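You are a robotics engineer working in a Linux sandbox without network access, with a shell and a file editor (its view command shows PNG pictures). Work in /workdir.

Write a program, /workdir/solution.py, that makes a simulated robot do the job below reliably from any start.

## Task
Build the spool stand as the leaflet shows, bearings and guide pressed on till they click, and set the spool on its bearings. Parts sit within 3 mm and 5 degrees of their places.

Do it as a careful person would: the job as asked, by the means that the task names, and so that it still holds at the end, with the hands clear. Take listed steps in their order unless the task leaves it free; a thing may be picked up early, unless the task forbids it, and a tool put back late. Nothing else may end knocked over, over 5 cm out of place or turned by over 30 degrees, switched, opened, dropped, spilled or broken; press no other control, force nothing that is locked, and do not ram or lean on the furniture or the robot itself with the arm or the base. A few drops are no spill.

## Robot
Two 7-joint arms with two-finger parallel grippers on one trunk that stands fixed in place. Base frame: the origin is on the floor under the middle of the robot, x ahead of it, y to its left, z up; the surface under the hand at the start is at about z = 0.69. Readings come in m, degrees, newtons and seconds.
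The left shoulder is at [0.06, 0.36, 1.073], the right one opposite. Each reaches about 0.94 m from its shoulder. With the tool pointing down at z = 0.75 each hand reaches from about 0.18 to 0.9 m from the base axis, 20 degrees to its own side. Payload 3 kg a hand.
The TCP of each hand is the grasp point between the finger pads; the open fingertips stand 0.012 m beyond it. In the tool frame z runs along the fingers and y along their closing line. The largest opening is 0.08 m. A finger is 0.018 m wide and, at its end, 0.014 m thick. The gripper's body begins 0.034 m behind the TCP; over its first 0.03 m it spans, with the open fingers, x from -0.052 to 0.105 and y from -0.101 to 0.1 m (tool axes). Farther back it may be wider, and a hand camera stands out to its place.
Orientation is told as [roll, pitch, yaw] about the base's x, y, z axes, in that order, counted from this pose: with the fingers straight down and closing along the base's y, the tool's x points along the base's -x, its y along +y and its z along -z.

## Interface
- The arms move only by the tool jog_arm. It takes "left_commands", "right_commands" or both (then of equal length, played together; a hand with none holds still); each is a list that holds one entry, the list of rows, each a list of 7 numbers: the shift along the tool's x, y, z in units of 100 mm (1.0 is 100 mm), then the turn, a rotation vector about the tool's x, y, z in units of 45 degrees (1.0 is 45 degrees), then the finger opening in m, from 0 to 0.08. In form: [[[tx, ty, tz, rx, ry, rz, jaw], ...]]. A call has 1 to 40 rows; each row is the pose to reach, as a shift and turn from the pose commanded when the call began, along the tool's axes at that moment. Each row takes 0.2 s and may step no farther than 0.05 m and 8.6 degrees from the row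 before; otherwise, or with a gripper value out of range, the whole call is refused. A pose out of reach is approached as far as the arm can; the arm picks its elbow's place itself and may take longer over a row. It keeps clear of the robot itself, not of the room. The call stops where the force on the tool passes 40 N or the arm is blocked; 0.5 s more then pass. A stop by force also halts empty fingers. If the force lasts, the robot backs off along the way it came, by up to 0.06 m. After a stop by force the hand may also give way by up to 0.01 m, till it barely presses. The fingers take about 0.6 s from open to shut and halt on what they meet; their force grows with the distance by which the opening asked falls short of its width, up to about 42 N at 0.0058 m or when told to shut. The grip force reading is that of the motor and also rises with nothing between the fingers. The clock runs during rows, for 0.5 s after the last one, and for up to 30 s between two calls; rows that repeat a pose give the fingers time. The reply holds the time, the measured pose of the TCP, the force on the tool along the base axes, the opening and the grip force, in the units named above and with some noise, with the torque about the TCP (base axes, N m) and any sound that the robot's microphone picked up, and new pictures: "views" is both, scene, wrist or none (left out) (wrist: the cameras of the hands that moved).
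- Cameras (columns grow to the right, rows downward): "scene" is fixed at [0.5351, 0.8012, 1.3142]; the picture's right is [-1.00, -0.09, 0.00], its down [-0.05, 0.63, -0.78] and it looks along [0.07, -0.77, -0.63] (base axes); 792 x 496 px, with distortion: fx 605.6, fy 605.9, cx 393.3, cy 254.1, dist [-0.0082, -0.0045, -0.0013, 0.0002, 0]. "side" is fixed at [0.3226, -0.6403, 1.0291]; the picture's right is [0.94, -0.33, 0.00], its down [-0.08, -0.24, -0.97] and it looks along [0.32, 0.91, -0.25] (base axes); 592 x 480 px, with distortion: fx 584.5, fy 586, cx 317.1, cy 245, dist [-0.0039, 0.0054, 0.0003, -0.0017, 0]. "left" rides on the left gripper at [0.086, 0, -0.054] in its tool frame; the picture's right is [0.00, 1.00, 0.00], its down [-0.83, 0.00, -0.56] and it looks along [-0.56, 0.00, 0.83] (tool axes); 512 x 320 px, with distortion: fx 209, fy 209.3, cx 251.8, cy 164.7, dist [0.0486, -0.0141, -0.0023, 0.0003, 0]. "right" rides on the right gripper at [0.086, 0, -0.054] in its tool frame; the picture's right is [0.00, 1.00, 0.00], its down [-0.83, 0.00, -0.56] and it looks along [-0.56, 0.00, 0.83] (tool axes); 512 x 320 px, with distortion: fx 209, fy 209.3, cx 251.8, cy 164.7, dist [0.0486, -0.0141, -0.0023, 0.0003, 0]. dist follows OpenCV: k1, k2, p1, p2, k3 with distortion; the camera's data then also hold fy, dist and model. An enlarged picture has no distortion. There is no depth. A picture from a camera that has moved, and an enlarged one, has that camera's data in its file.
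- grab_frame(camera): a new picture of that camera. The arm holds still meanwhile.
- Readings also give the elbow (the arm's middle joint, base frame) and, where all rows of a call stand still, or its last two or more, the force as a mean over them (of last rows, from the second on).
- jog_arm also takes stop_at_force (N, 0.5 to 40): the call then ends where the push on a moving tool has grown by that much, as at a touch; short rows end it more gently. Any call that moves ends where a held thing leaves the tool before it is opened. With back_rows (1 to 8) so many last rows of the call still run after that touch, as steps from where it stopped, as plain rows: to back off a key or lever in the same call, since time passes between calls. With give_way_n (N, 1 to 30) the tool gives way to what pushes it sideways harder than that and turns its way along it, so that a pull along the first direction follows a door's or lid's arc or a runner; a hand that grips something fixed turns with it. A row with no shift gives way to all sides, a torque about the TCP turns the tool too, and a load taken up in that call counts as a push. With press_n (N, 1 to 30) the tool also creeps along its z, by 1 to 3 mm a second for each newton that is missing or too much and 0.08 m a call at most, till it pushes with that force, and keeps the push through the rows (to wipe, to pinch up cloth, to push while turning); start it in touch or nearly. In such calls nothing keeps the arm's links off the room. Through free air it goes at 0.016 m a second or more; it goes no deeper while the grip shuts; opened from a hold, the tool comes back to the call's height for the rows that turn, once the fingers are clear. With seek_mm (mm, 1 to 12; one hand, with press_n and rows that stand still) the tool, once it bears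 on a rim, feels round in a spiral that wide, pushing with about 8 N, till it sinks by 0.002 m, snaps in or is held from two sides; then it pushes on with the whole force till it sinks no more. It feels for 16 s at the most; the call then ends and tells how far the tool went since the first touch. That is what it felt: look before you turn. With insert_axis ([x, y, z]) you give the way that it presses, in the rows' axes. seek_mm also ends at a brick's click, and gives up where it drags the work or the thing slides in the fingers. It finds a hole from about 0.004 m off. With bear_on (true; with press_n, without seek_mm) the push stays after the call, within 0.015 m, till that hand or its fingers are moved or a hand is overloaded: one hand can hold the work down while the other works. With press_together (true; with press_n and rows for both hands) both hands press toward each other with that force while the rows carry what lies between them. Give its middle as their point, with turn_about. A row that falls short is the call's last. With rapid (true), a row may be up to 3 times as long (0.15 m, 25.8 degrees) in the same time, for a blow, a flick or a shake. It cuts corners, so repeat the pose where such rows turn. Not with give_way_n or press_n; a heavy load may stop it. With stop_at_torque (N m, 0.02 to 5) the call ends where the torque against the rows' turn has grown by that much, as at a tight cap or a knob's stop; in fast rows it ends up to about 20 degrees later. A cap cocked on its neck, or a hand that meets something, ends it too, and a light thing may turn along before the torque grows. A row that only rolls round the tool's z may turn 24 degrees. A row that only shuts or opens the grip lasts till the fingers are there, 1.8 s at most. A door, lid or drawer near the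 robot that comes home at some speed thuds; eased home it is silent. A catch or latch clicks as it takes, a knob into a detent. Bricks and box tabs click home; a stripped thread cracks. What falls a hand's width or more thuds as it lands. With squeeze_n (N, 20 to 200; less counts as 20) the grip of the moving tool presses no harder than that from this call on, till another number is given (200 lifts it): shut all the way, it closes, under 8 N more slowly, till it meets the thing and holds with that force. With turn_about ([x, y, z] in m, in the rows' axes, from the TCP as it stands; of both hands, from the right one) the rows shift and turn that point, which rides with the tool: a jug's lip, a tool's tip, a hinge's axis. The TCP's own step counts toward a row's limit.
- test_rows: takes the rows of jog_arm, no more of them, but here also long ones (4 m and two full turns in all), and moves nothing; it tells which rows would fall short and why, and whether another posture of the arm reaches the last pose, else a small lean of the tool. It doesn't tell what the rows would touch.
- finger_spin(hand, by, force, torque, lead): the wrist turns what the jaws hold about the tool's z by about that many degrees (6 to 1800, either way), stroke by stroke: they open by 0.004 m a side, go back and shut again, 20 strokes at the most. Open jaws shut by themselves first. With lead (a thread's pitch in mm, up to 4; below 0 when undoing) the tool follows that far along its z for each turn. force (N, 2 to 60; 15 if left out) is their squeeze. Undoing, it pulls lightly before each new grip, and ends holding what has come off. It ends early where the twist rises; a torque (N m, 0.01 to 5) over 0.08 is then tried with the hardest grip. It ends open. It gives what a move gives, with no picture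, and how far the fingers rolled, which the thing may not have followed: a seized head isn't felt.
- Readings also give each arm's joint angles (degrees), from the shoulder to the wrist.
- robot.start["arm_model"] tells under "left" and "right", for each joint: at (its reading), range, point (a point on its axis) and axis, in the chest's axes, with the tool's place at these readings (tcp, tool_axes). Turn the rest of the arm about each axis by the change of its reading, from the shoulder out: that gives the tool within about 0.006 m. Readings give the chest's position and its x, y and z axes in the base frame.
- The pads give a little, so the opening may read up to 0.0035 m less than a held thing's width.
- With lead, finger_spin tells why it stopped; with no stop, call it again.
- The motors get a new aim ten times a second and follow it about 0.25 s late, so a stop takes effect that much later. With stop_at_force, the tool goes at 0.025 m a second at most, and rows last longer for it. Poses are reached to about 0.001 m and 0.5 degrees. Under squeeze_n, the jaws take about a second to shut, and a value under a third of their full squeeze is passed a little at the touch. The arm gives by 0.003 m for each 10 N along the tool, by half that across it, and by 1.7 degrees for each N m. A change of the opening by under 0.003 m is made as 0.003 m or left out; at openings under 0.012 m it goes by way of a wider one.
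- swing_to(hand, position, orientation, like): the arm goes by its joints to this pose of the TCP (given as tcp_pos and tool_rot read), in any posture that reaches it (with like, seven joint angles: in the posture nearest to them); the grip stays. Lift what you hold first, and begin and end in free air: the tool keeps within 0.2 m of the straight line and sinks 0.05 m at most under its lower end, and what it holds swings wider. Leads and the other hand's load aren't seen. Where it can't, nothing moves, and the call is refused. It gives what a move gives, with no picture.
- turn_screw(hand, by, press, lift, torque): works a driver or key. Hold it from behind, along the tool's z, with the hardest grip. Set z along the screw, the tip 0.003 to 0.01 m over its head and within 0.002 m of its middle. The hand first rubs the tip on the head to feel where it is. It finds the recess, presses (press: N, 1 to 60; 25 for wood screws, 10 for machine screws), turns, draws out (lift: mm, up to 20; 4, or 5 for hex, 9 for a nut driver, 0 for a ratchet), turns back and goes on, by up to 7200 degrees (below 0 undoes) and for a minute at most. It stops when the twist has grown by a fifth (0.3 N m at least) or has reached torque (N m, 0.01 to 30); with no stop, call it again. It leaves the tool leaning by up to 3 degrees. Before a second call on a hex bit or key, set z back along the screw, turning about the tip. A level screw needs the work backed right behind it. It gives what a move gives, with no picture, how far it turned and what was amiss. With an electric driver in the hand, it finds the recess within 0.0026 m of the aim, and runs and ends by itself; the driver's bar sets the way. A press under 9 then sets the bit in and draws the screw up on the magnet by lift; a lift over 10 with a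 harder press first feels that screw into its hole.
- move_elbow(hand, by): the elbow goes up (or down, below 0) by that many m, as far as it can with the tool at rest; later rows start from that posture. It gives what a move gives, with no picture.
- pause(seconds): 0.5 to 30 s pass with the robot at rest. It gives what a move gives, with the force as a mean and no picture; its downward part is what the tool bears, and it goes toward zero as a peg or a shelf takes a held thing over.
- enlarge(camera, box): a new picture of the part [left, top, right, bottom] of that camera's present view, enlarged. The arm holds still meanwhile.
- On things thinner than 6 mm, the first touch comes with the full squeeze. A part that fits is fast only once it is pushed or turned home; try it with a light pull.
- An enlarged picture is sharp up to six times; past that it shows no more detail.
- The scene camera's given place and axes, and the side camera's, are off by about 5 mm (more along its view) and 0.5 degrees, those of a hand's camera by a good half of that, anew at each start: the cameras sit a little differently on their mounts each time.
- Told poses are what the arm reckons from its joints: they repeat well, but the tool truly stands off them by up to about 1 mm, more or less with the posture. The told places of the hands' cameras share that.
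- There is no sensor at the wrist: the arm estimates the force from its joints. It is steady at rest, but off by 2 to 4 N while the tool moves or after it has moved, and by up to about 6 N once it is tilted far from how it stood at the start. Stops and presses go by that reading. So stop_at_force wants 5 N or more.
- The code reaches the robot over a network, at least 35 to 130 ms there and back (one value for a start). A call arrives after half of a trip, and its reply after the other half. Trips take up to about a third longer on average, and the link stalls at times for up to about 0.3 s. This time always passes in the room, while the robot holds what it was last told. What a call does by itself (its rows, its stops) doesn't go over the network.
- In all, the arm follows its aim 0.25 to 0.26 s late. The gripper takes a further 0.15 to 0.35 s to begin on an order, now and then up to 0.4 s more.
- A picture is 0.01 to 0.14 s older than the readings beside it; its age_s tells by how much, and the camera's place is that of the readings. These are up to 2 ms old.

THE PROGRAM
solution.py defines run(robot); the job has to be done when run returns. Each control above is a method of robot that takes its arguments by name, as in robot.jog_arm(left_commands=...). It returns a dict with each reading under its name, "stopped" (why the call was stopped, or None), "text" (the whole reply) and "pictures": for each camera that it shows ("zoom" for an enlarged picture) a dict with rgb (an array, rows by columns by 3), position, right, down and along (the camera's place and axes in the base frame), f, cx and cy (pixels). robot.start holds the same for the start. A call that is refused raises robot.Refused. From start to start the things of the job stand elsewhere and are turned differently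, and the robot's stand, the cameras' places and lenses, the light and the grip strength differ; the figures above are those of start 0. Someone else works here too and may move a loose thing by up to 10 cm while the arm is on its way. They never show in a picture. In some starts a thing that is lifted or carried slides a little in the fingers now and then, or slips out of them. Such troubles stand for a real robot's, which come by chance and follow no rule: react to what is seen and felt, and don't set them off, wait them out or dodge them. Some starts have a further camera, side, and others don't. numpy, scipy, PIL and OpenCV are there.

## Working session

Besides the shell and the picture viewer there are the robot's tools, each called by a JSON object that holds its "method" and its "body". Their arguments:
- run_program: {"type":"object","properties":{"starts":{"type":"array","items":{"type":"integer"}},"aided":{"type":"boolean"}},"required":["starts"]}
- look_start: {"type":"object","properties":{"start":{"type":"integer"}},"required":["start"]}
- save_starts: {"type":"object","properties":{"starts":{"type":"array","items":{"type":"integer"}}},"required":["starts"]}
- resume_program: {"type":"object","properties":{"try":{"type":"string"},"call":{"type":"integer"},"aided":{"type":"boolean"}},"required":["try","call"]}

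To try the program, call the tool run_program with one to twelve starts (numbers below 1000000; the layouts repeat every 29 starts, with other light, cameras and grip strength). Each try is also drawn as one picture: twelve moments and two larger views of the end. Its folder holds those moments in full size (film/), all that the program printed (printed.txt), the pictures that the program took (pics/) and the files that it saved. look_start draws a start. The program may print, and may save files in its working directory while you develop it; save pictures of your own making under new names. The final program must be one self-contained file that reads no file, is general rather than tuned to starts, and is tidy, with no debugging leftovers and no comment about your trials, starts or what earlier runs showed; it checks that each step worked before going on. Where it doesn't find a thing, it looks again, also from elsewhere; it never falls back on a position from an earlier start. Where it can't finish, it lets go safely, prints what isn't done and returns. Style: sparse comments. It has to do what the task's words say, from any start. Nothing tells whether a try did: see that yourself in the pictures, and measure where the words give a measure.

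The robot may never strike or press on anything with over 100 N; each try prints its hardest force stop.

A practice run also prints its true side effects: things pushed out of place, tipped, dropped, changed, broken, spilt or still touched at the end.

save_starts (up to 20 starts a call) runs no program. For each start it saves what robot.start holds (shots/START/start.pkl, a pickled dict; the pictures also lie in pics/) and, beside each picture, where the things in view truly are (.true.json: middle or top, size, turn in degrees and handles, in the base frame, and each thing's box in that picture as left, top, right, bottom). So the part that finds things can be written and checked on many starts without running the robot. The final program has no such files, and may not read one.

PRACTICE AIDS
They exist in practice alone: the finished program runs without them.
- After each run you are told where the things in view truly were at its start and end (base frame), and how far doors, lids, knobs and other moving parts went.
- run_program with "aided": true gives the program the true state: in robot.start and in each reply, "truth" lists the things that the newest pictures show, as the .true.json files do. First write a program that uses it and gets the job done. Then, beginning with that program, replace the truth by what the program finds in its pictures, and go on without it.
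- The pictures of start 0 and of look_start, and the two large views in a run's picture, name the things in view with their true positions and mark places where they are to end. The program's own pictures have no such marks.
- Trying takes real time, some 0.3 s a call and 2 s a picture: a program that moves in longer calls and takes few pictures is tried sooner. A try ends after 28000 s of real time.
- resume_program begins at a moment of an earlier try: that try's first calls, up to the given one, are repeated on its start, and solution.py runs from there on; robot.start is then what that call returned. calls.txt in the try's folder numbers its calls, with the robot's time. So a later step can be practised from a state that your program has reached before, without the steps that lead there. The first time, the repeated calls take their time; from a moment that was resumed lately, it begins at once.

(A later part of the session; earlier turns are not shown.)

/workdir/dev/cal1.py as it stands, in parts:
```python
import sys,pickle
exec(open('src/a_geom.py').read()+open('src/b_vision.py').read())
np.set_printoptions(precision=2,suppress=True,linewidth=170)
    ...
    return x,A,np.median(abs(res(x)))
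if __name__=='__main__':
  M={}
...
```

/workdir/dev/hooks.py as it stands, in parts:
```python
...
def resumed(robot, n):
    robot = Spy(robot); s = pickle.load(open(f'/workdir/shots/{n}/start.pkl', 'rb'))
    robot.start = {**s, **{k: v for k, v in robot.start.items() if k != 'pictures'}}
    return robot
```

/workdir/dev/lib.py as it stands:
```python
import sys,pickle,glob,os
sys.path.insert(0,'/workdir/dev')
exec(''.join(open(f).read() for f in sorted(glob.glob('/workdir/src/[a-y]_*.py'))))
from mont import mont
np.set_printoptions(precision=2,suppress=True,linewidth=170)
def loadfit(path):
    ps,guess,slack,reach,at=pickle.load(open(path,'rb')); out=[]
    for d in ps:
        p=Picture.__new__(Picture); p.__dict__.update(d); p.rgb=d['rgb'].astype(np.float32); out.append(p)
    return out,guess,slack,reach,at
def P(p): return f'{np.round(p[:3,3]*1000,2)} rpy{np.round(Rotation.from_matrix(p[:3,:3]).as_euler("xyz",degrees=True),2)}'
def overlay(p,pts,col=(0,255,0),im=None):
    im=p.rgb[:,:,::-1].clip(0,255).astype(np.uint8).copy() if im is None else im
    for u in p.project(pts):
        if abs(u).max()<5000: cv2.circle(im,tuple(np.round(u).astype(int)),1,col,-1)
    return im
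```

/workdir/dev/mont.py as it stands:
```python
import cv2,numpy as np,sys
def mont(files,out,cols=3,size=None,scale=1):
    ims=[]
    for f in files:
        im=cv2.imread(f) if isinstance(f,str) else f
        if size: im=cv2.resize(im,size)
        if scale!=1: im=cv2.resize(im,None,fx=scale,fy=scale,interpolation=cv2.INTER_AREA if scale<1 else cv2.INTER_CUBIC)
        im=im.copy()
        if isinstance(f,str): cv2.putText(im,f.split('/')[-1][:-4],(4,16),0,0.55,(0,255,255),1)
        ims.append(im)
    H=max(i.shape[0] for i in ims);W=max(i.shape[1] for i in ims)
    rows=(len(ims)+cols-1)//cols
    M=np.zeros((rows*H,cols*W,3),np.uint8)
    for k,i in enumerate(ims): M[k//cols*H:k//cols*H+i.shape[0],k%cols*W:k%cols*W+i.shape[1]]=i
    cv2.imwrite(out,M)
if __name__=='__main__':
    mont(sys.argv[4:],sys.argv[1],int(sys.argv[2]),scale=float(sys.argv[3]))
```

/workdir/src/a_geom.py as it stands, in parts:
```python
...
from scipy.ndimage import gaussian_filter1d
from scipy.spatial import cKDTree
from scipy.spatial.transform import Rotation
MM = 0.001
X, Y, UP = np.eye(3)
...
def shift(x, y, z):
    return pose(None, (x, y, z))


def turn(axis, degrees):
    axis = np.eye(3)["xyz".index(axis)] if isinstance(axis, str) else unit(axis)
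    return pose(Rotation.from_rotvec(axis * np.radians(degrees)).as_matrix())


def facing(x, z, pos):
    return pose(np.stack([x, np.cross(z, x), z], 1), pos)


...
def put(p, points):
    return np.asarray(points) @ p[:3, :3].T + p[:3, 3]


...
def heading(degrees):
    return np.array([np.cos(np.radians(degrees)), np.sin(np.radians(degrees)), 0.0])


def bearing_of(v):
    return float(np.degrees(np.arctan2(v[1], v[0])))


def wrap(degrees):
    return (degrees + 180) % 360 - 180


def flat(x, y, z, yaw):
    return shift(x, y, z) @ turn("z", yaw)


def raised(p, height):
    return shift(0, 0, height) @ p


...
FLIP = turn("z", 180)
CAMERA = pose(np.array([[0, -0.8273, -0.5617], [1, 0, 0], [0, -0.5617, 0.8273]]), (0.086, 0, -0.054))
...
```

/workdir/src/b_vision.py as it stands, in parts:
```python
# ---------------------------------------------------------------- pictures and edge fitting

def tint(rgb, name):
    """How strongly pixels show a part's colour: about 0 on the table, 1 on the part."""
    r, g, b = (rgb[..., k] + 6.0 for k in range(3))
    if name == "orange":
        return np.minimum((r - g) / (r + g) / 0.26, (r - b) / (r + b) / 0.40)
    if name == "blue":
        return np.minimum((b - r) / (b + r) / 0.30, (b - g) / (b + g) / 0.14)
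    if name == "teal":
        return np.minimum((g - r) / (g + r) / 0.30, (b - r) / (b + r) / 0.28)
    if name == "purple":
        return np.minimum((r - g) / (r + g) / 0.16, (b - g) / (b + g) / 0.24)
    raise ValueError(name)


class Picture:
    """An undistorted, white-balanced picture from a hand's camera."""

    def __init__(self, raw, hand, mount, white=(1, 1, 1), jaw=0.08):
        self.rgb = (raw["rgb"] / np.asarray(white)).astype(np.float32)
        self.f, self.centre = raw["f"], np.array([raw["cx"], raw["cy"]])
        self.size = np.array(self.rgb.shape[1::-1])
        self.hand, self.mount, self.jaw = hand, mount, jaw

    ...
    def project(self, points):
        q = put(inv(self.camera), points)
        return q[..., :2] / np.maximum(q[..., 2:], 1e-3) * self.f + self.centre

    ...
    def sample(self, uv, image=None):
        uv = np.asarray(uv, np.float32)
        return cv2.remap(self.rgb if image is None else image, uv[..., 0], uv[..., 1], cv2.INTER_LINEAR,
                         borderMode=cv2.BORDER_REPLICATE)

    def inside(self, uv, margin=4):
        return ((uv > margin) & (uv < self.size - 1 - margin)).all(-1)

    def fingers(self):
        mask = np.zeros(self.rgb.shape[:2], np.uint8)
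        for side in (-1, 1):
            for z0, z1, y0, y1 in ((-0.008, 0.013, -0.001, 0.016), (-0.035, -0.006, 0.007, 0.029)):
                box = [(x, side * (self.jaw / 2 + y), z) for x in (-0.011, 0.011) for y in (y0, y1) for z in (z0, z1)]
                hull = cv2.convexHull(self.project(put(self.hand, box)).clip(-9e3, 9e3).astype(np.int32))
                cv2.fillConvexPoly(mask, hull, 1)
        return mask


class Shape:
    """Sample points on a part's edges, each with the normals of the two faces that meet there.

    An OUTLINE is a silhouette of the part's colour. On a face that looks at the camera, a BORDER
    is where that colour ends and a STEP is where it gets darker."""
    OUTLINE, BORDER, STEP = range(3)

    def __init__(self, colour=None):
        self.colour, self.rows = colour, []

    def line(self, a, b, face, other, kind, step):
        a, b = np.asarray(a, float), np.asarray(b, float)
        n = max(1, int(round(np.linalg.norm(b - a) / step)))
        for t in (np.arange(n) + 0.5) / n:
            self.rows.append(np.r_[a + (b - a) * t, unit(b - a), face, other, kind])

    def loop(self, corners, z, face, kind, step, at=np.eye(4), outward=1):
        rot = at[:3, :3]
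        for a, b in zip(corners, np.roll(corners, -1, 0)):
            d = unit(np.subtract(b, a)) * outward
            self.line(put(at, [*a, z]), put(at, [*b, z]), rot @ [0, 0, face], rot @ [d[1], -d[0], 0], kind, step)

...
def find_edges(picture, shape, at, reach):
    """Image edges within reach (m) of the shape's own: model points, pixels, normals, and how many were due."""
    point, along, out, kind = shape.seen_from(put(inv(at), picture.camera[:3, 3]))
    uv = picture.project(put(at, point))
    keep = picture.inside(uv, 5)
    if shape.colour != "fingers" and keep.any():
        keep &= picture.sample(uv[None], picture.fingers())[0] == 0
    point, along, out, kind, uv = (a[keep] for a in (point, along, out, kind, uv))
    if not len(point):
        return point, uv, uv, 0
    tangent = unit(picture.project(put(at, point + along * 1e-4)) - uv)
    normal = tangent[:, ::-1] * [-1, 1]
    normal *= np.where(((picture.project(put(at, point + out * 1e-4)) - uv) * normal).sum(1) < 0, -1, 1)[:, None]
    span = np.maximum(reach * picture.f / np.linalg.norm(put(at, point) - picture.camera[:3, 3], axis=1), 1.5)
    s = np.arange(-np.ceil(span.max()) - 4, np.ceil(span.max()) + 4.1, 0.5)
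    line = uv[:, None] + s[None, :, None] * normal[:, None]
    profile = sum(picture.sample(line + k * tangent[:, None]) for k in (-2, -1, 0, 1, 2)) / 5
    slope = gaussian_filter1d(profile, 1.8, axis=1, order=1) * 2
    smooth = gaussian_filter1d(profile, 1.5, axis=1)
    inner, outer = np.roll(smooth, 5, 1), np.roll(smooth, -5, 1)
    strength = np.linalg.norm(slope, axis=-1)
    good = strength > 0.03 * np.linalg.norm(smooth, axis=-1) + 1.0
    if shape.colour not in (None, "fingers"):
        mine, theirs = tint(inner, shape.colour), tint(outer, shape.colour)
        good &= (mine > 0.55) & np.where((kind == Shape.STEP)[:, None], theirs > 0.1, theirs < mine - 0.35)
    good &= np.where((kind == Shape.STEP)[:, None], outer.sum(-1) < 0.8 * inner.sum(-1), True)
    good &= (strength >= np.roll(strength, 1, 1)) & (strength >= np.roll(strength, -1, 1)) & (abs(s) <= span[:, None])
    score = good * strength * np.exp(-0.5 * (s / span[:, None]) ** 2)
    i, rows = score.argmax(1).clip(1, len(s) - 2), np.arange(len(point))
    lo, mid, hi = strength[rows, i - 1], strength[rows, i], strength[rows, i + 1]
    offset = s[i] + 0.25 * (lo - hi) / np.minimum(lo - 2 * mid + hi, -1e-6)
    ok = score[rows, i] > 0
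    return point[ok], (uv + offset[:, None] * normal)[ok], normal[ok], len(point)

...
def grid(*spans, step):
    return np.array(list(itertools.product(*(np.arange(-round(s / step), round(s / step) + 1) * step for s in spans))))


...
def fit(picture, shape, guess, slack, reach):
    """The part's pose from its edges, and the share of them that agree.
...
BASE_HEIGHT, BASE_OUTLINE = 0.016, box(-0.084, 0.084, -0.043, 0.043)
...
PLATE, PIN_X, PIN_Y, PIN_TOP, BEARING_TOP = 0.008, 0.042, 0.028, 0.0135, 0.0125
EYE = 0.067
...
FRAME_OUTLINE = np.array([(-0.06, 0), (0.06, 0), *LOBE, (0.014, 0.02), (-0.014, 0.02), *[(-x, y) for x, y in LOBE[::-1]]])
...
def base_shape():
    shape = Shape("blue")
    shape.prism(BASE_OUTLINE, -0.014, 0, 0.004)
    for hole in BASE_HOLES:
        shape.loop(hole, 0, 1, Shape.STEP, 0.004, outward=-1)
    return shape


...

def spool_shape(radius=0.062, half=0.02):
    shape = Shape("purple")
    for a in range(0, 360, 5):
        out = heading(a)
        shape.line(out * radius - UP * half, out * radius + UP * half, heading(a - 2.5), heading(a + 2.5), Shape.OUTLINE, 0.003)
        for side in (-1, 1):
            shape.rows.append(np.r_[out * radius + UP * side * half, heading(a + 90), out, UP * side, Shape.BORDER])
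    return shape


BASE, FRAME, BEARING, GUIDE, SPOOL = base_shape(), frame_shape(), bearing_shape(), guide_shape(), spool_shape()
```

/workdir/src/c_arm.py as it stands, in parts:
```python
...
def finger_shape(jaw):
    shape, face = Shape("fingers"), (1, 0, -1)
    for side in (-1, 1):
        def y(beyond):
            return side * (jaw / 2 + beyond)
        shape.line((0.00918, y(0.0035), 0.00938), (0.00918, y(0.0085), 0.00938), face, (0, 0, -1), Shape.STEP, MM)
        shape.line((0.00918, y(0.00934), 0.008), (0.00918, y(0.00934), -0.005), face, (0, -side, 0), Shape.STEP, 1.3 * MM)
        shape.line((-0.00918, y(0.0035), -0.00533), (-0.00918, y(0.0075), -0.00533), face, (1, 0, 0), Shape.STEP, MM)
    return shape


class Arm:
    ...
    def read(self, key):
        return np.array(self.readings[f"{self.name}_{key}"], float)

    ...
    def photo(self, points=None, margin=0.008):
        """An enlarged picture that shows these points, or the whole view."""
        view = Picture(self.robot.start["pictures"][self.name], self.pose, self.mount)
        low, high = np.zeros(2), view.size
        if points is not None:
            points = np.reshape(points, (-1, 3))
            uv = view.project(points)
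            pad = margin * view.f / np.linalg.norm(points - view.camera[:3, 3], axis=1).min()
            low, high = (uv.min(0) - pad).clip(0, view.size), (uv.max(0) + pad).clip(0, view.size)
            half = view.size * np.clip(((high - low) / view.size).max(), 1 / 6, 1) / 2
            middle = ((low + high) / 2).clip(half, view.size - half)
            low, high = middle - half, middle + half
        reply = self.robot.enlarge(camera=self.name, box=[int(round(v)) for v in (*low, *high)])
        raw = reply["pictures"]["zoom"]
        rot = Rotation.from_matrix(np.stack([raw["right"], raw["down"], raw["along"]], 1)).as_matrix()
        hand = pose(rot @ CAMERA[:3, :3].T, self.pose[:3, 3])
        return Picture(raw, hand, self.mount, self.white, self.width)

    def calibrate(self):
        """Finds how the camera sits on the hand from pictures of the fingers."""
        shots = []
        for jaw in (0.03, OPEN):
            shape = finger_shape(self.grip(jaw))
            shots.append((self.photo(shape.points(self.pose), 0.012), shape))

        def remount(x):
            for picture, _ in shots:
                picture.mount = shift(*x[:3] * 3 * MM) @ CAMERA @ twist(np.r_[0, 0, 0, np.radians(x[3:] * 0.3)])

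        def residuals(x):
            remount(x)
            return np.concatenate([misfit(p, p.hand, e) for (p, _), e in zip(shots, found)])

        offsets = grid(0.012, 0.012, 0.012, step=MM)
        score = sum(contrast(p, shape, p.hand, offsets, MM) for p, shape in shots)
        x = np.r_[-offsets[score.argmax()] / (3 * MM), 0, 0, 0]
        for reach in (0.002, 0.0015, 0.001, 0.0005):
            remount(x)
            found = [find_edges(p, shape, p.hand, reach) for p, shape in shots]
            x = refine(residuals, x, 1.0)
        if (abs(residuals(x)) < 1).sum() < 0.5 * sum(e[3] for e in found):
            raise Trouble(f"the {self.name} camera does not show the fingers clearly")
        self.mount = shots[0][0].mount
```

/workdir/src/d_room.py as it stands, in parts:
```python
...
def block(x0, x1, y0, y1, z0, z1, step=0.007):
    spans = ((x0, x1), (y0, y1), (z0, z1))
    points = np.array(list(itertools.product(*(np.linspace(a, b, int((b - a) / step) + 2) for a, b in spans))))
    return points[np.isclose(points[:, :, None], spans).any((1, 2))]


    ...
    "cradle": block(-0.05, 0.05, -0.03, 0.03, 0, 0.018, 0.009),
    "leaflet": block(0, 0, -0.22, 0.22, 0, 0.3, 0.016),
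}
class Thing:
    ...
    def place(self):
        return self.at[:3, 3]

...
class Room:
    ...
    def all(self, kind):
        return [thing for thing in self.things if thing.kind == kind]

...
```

View /workdir/pics/a.png

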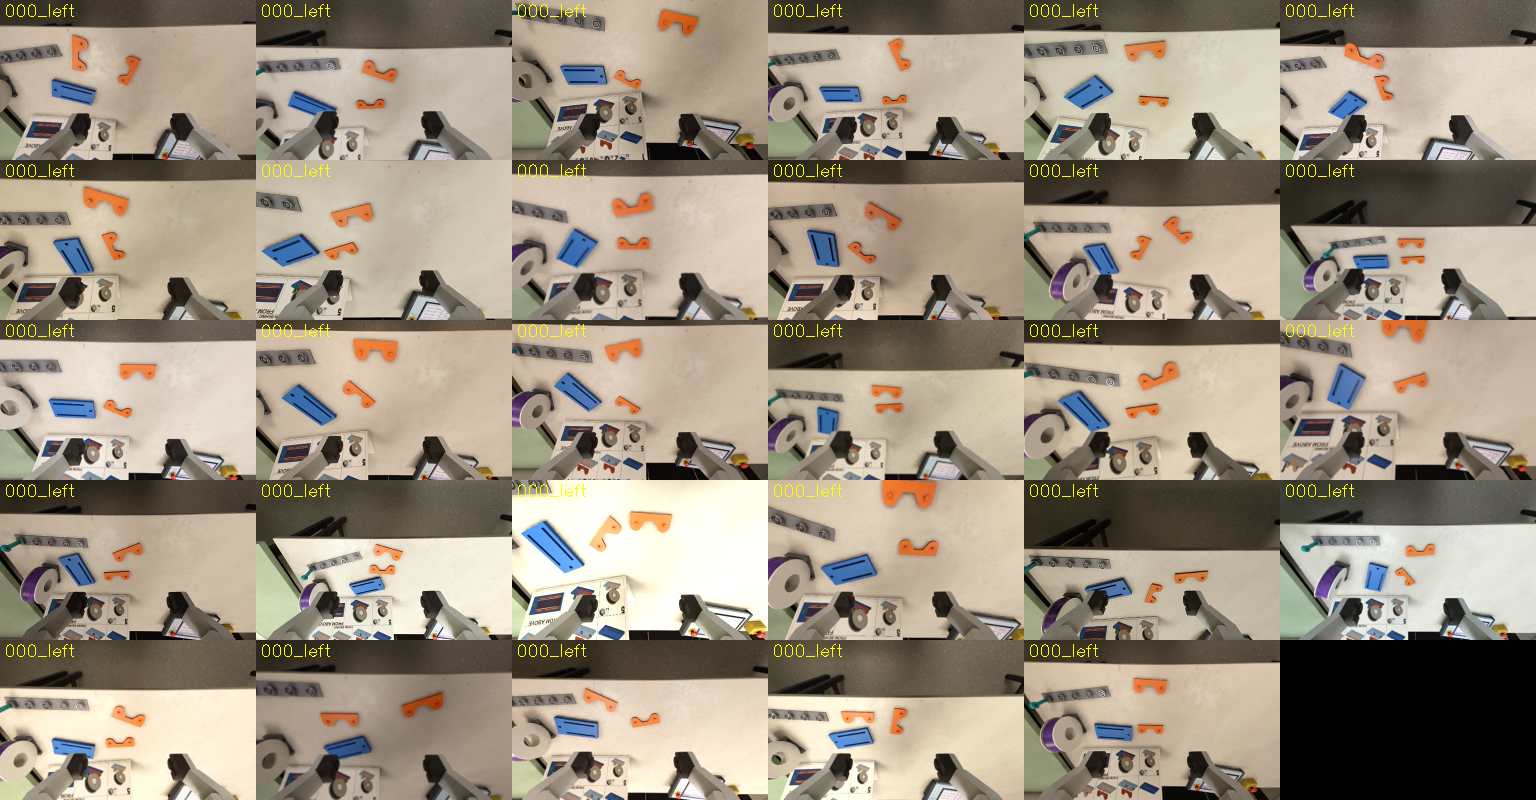

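```bash
cd /workdir; python3 - <<'EOF'
s=open('src/b_vision.py').read()
s=s.replace('''    An OUTLINE is a silhouette of the part's colour. On a face that looks at the camera, a BORDER
    is where that colour ends and a STEP is where it gets darker."""
    OUTLINE, BORDER, STEP = range(3)''','''    An OUTLINE is a silhouette of the part's colour. On a face that looks at the camera, a STEP is
    where it gets darker, and a HOLE where it does so within the part's colour."""
    OUTLINE, HOLE, STEP = range(3)''')
s=s.replace('''        good &= (mine > 0.55) & np.where((kind == Shape.STEP)[:, None], theirs > 0.1, theirs < mine - 0.35)
    good &= np.where((kind == Shape.STEP)[:, None], outer.sum(-1) < 0.8 * inner.sum(-1), True)''','''        coloured = (mine > 0.5) & np.where((kind == Shape.HOLE)[:, None], theirs > 0.1, theirs < mine - 0.35)
        good &= coloured | (kind == Shape.STEP)[:, None]
    good &= (outer.sum(-1) < 0.85 * inner.sum(-1)) | (kind == Shape.OUTLINE)[:, None]''')
s=s.replace("shape.loop(hole, 0, 1, Shape.STEP,","shape.loop(hole, 0, 1, Shape.HOLE,")
s=s.replace("def spool_shape(radius=0.062, half=0.02):","def spool_shape():").replace("shape.line(out * radius - UP * half, out * radius + UP * half,","shape.line(out * 0.064 - UP * 0.018, out * 0.064 + UP * 0.018,")
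s=s.replace("np.r_[out * radius + UP * side * half, heading(a + 90), out, UP * side, Shape.BORDER]","np.r_[out * 0.07 + UP * side * 0.02, heading(a + 90), out, -UP * side, Shape.STEP]")
s=s.replace('''        return np.minimum((g - r) / (g + r) / 0.30, (b - r) / (b + r) / 0.28)''','''        return np.minimum(np.minimum((g - r) / (g + r), (b - r) / (b + r)) / 0.28, 1.3 + (g - b) / (g + b) / 0.15)''')
s=s.replace('''        uv = np.asarray(uv, np.float32)
        return cv2.remap(self.rgb if image is None else image, uv[..., 0], uv[..., 1], cv2.INTER_LINEAR,
                         borderMode=cv2.BORDER_REPLICATE)''','''        image, spots = self.rgb if image is None else image, np.reshape(uv, (-1, 2)).astype(np.float32)
        table = np.concatenate([spots, np.zeros((1024 - len(spots) % 1024, 2), np.float32)]).reshape(-1, 1024, 2)
        values = cv2.remap(image, table, None, cv2.INTER_LINEAR, borderMode=cv2.BORDER_REPLICATE)
        return values.reshape(-1, *image.shape[2:])[:len(spots)].reshape(*np.shape(uv)[:-1], *image.shape[2:])''')
s=s.replace('''    def fingers(self):
        mask = np.zeros(self.rgb.shape[:2], np.uint8)
        for side in (-1, 1):
            for z0, z1, y0, y1 in ((-0.008, 0.013, -0.001, 0.016), (-0.035, -0.006, 0.007, 0.029)):
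                box = [(x, side * (self.jaw / 2 + y), z) for x in (-0.011, 0.011) for y in (y0, y1) for z in (z0, z1)]
                hull = cv2.convexHull(self.project(put(self.hand, box)).clip(-9e3, 9e3).astype(np.int32))
                cv2.fillConvexPoly(mask, hull, 1)
        return mask
''','''    def hide(self, points):
        cv2.fillConvexPoly(self.hidden, cv2.convexHull(self.project(points).clip(-9e3, 9e3).astype(np.int32)), 1)

    def hide_fingers(self, jaw):
        for side in (-1, 1):
            for zs, ys in (((-0.008, 0.013), (-0.001, 0.016)), ((-0.035, -0.006), (0.005, 0.03))):
                self.hide(put(self.hand, [(x, side * (jaw / 2 + y), z) for x in (-0.012, 0.012) for y in ys for z in zs]))

    def shows(self, uv, margin=0):
        return ((uv > margin) & (uv < self.size - 1 - margin)).all(-1) & (self.sample(uv, self.hidden) == 0)
''')
s=s.replace('''    def inside(self, uv, margin=4):
        return ((uv > margin) & (uv < self.size - 1 - margin)).all(-1)

''','')
s=s.replace("white=(1, 1, 1), jaw=0.08):","white=(1, 1, 1)):").replace("self.hand, self.mount, self.jaw = hand, mount, jaw","self.hand, self.mount, self.hidden = hand, mount, np.zeros(self.rgb.shape[:2], np.uint8)")
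s=s.replace('''    keep = picture.inside(uv, 5)
    if shape.colour != "fingers" and keep.any():
        keep &= picture.sample(uv[None], picture.fingers())[0] == 0
''','''    keep = picture.shows(uv, 5)
''').replace('''if shape.colour not in (None, "fingers"):''','''if shape.colour:''')
open('src/b_vision.py','w').write(s)
s=open('src/c_arm.py').read()
s=s.replace('Shape("fingers")','Shape()').replace('''        return Picture(raw, hand, self.mount, self.white, self.width)''','''        picture = Picture(raw, hand, self.mount, self.white)
        picture.hide_fingers(self.width)
        return picture''').replace('''            shots.append((self.photo(shape.points(self.pose), 0.012), shape))''','''            picture = self.photo(shape.points(self.pose), 0.012)
            picture.hidden[:] = 0
            shots.append((picture, shape))''')
open('src/c_arm.py','w').write(s)
s=open('src/d_room.py').read()
s=s.replace('''"leaflet": block(0, 0, -0.22, 0.22, 0, 0.3, 0.016),''','''"leaflet": block(0, 0, -0.21, 0.21, 0, 0.3, 0.016),''')
open('src/d_room.py','w').write(s)
EOF
cat > src/e_survey.py <<'EOF'


# ---------------------------------------------------------------- the overview

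AREA = grid(0.32, 0.62, 0, step=0.004) + (0.7, 0.08, 0)


def footprint(outline, gap):
    """Points inside a flat outline, and points round it at this gap."""
    points = grid(0.16, 0.16, 0, step=0.003)
    contour = (np.array(outline) / MM).astype(np.float32)
    depth = np.array([cv2.pointPolygonTest(contour, tuple(p[:2] / MM), True) for p in points]) * MM
    return tuple(p[np.linspace(0, len(p) - 1, 60).astype(int)]
                 for p in (points[(depth > 0.002) & (depth < 0.014)], points[abs(depth + gap) < 0.0015]))


class Survey:
    """Finds the things roughly in one overview from each hand. What is found is hidden from later searches."""

    def __init__(self, pictures, table):
        self.pictures, self.table, self.area = pictures, table, AREA + UP * table
        self.light = []
        for picture in pictures:
            uv = picture.project(self.area)
            self.light.append(picture.rgb.mean(-1) / np.percentile(picture.sample(uv)[picture.shows(uv)].mean(-1), 70))

    def colour(self, name):
        return [((tint(p.rgb, name) - 0.3) / 0.35).clip(0, 1) for p in self.pictures]

    def look(self, fields, points):
        total, count = 0.0, 0
        for picture, field in zip(self.pictures, fields):
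            uv = picture.project(points)
            shown = picture.shows(uv)
            total, count = total + shown * picture.sample(uv, field), count + shown
        return total / np.maximum(count, 1)

    def hide(self, thing):
        for picture in self.pictures:
            picture.hide(thing.cloud)
        return thing

    def search(self, fields, height, inside, outside, yaws, spacing=1):
        """The score and pose at which the fields cover most of the inside points and least of the outside ones."""
        seeds = self.area + UP * height
        seeds = seeds[self.look(fields, seeds) > 0.4][::spacing]
        best = (0.0, None)
        for yaw in yaws if len(seeds) else ():
            covered, spilt = (self.look(fields, seeds[:, None] + put(turn("z", yaw), p)).mean(1) for p in (inside, outside))
            k = (covered - spilt).argmax()
            if covered[k] - spilt[k] > best[0]:
                best = (covered[k] - spilt[k], flat(*seeds[k], yaw))
        return best

    def sharpen(self, shape, guess):
        return max((fit(p, shape, guess, (0.005, 0.005, 0.001, 0, 0, 4), 0.008) for p in self.pictures), key=lambda f: f[1])

    def leaflet(self):
        """The plane on which both views agree about the print. Two sheets stand for the places its ends may have."""
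        prints = []
        for light in self.light:
            detail = cv2.GaussianBlur(light, None, 1.5) - cv2.GaussianBlur(light, None, 5)
            prints.append(detail.clip(-0.08, 0.08))
        sheet = grid(0, 0.36, 0.072, step=0.008) + (0, 0, 0.11)

        def agreement(at):
            uvs = [p.project(put(at, sheet)) for p in self.pictures]
            return np.prod([p.sample(uv, d) * p.shows(uv) for p, d, uv in zip(self.pictures, prints, uvs)], 0)

        planes = [flat(x, 0.05, self.table, yaw) @ turn("y", 27) for x in np.arange(0.72, 1.1, 0.005) for yaw in range(-24, 25, 2)]
        at = max(planes, key=lambda p: agreement(p).sum())
        match = agreement(at)
        if match.mean() < 1e-4:
            return []
        width = np.unique(sheet[:, 1])
        along = gaussian_filter1d(match.reshape(len(width), -1).mean(1), 2)
        printed = width[along > 0.25 * along.max()]
        return [self.hide(Thing("leaflet", at @ shift(0, y, 0))) for y in (printed[0] + 0.2, printed[-1] - 0.2)]

    def spool(self):
        def arc(radius, offsets, angles):
            return np.array([(radius * np.sin(a), y, radius * np.cos(a) - 0.064) for y in offsets for a in np.radians(angles)])

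        inside = arc(0.064, (-0.012, 0, 0.012), range(-50, 51, 10))
        outside = np.concatenate([arc(0.07, (-0.027, 0.027), range(-60, 61, 10)), arc(0.085, (-0.012, 0, 0.012), (-120, 70))])
        score, at = self.search(self.colour("purple"), 0.14, inside, outside, range(-90, 90, 4))
        if score < 0.4:
            return []
        at = at @ facing(X, Y, (0, 0, -0.064))
        at = max((fit(p, SPOOL, at, (0.01, 0.001, 0.004, 0, 4, 0), 0.008) for p in self.pictures), key=lambda f: f[1])[0]
        return [self.hide(Thing("spool", at)), Thing("cradle", flat(*at[:2, 3], self.table, bearing_of(at[:3, 0])))]

    def base(self):
        score, at = self.search(self.colour("blue"), 0.009, *footprint(BASE_OUTLINE, 0.012), range(0, 180, 5), 3)
        if score < 0.35:
            return []
        at = raised(at, BASE_HEIGHT - 0.009)
        return [Thing("base", max((self.sharpen(BASE, at @ half) for half in (np.eye(4), FLIP)), key=lambda f: f[1])[0])]

    def frames(self, count):
        found, marks = [], footprint(FRAME_OUTLINE - (0, 0.01), 0.009)
        for _ in range(count):
            score, at = self.search(self.colour("orange"), PLATE / 2, *marks, range(0, 360, 6))
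            if score > 0.4:
                found.append(self.hide(Thing("frame", self.sharpen(FRAME, at @ shift(0, -0.01, 0))[0])))
        return found

    def board(self):
        grey = [((0.8 - light) / 0.15).clip(0, 1) * (np.ptp(p.rgb, axis=-1) < 0.4 * p.rgb.max(-1))
                for p, light in zip(self.pictures, self.light)]
        grey = [g - cv2.morphologyEx(g, cv2.MORPH_OPEN, np.ones((35, 35))) for g in grey]
        score, at = self.search(grey, 0.004, *footprint(box(-0.128, 0.128, -0.02, 0.02), 0.008), range(-180, 0, 3), 3)
        return [Thing("board", at)] if score > 0.3 else []

    def guide(self, yaw):
        teal = self.colour("teal")
        post = np.array([(0, 0, z) for z in np.arange(-0.045, 0.008, 0.003)])
        score, at = self.search(teal, EYE, post, np.array([(0, 0, 0.03), (0, 0, -0.08)]), [yaw])
        return [Thing("guide", at @ shift(0, 0, 0.004 - EYE))] if score > 0.4 else []

    def top(self):
        """The outline of the table top in front of the leaflet."""
        bare = [(light > 0.6) * (np.ptp(p.rgb, axis=-1) < 0.13 * p.rgb.max(-1)).astype(np.float32)
                for p, light in zip(self.pictures, self.light)]
        patch = (self.look(bare, self.area) > 0.4).reshape(len(np.unique(AREA[:, 0])), -1).astype(np.uint8)
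        _, labels, stats, _ = cv2.connectedComponentsWithStats(cv2.morphologyEx(patch, cv2.MORPH_OPEN, np.ones((3, 3))))
        return ConvexHull(self.area[labels.ravel() == 1 + stats[1:, cv2.CC_STAT_AREA].argmax(), :2])


def white_point(picture, table):
    uv = picture.project(grid(0.1, 0.15, 0, step=0.005) + (0.7, 0.2, table))
    colour = np.median(picture.sample(uv)[picture.shows(uv)], 0)
    return colour / colour.mean()
EOF
sed -i 's/from scipy.spatial import cKDTree/from scipy.spatial import ConvexHull, cKDTree/' src/a_geom.py
cat > dev/t_survey.py <<'EOF'
from lib import *
import json,time
def startpics(n):
    st=pickle.load(open(f'/workdir/shots/{n}/start.pkl','rb')); out=[]
    for h in('left','right'):
        r=dict(st['pictures'][h]); K=np.array([[r['f'],0,r['cx']],[0,r.get('fy',r['f']),r['cy']],[0,0,1]]); K2=K.copy(); K2[1,1]=r['f']
        r['rgb']=cv2.undistort(r['rgb'],K,np.array(r['dist']),None,K2)
        a=Arm(type('R',(),{'start':st}),h,st); p=Picture(r,a.pose,CAMERA); p=Picture(r,a.pose,CAMERA,white_point(p,0.69)); p.hide_fingers(0.08); out.append(p)
    return out
def truths(n):
    T={}
    for f in glob.glob(f'/workdir/shots/{n}/pics/*.true.json'):
        for t in json.load(open(f))['things']: T[t['name'],tuple(t['centre'])]=t
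    return list(T.values())
def ortho(pics,things,hull=None):
    g=np.stack(np.meshgrid(np.arange(0.65,-0.45,-0.003),np.arange(1.1,0.38,-0.003)),-1)[...,::-1]; g=np.concatenate([g,0*g[...,:1]+0.69],-1)
    a,b=[p.sample(p.project(g)) for p in pics]; im=np.where((g[...,1]>0.05)[...,None],a,b)[:,:,::-1].clip(0,255).astype(np.uint8).copy()
    px=lambda P_:np.stack([(0.65-P_[:,1])/0.003,(1.1-P_[:,0])/0.003],1).round().astype(np.int32)
    for t in things:
        c=t.cloud
        if t.kind=='leaflet': c=c[c[:,2]<0.7]
        cv2.polylines(im,[cv2.convexHull(px(c))],True,(0,0,255) if t.kind=='leaflet' else (0,255,0),1)
    if hull is not None: cv2.polylines(im,[px(hull.points[hull.vertices])],True,(255,0,255),1)
    return im
if __name__=='__main__':
    ims=[]; LF={}
    for n in map(int,sys.argv[1:]):
        pics=startpics(n); t0=time.time(); S=Survey(pics,0.69); th=S.leaflet(); t1=time.time(); th+=S.spool(); th+=S.base(); th+=S.frames(2); b=S.board(); th+=b; th+=S.guide(bearing_of(b[0].at[:3,0]) if b else -90); hull=S.top()
        T=truths(n); out=[]
        for k in('spool','base','frame','board','guide'):
            for t in T:
                if k in t['name'] and 'cradle' not in t['name']:
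                    c=[x for x in th if x.kind==k]
                    if not c: out.append(k+' MISSING'); continue
                    cen=lambda x:put(x.at,(0,0.025,0) if k=='frame' else (0,0,0))
                    x=min(c,key=lambda x:np.linalg.norm(cen(x)[:2]-t['centre'][:2])); e=np.linalg.norm(cen(x)[:2]-t['centre'][:2])*1000; dy=wrap(bearing_of(x.at[:3,0])-t['yaw'])
                    if e>12 or abs(dy)>5: out.append(f'{k} {e:.0f} {dy:.0f}')
        lf=[x for x in th if x.kind=='leaflet']; LF[n]=[x.at for x in lf]
        print(n,f'{t1-t0:.1f} {time.time()-t1:.1f}',[(x.place[:2].round(3).tolist(),round(bearing_of(x.at[:3,0]))) for x in lf],out)
        ims.append(ortho(pics,th,hull))
    mont(ims[:12],'/workdir/pics/a.png',4)
    if len(LF)>20: pickle.dump(LF,open('/workdir/dev/leaflets.pkl','wb'))
EOF
cd dev; python3 t_survey.py 0 1 2 5 6 10 11 15 19 20 22 26
```

```text
0 1.1 3.6 [([0.812, 0.042], 16), ([0.817, 0.027], 16)] []
1 0.7 2.3 [([0.895, -0.057], -18), ([0.801, -0.346], -18)] ['spool 100 21']
2 0.6 2.6 [([0.882, -0.108], 8), ([0.912, -0.322], 8)] ['spool 113 -5']
5 0.8 2.4 [([0.94, -0.011], 18), ([0.888, 0.149], 18)] ['spool 71 19']
6 0.8 2.7 [([0.83, -0.062], 0), ([0.83, -0.006], 0)] []
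10 0.9 3.3 [([0.975, 0.366], -20), ([0.915, 0.2], -20)] []
11 0.6 4.4 [([1.125, 0.133], -20), ([1.048, -0.078], -20)] []
15 0.9 2.5 [([0.887, -0.107], -12), ([0.932, 0.105], -12)] ['base 23 0']
19 0.6 2.7 [([0.895, 0.05], -14), ([0.872, -0.043], -14)] ['spool MISSING']
20 0.6 1.5 [([0.858, 0.019], 14), ([0.937, -0.299], 14)] ['frame 145 -51', 'board 21 6', 'guide MISSING']
22 0.6 2.1 [([0.79, -0.074], -24), ([0.894, 0.16], -24)] ['spool MISSING']
26 0.7 1.8 [([0.79, 0.002], -6), ([0.776, -0.133], -6)] ['spool MISSING', 'base MISSING']
```

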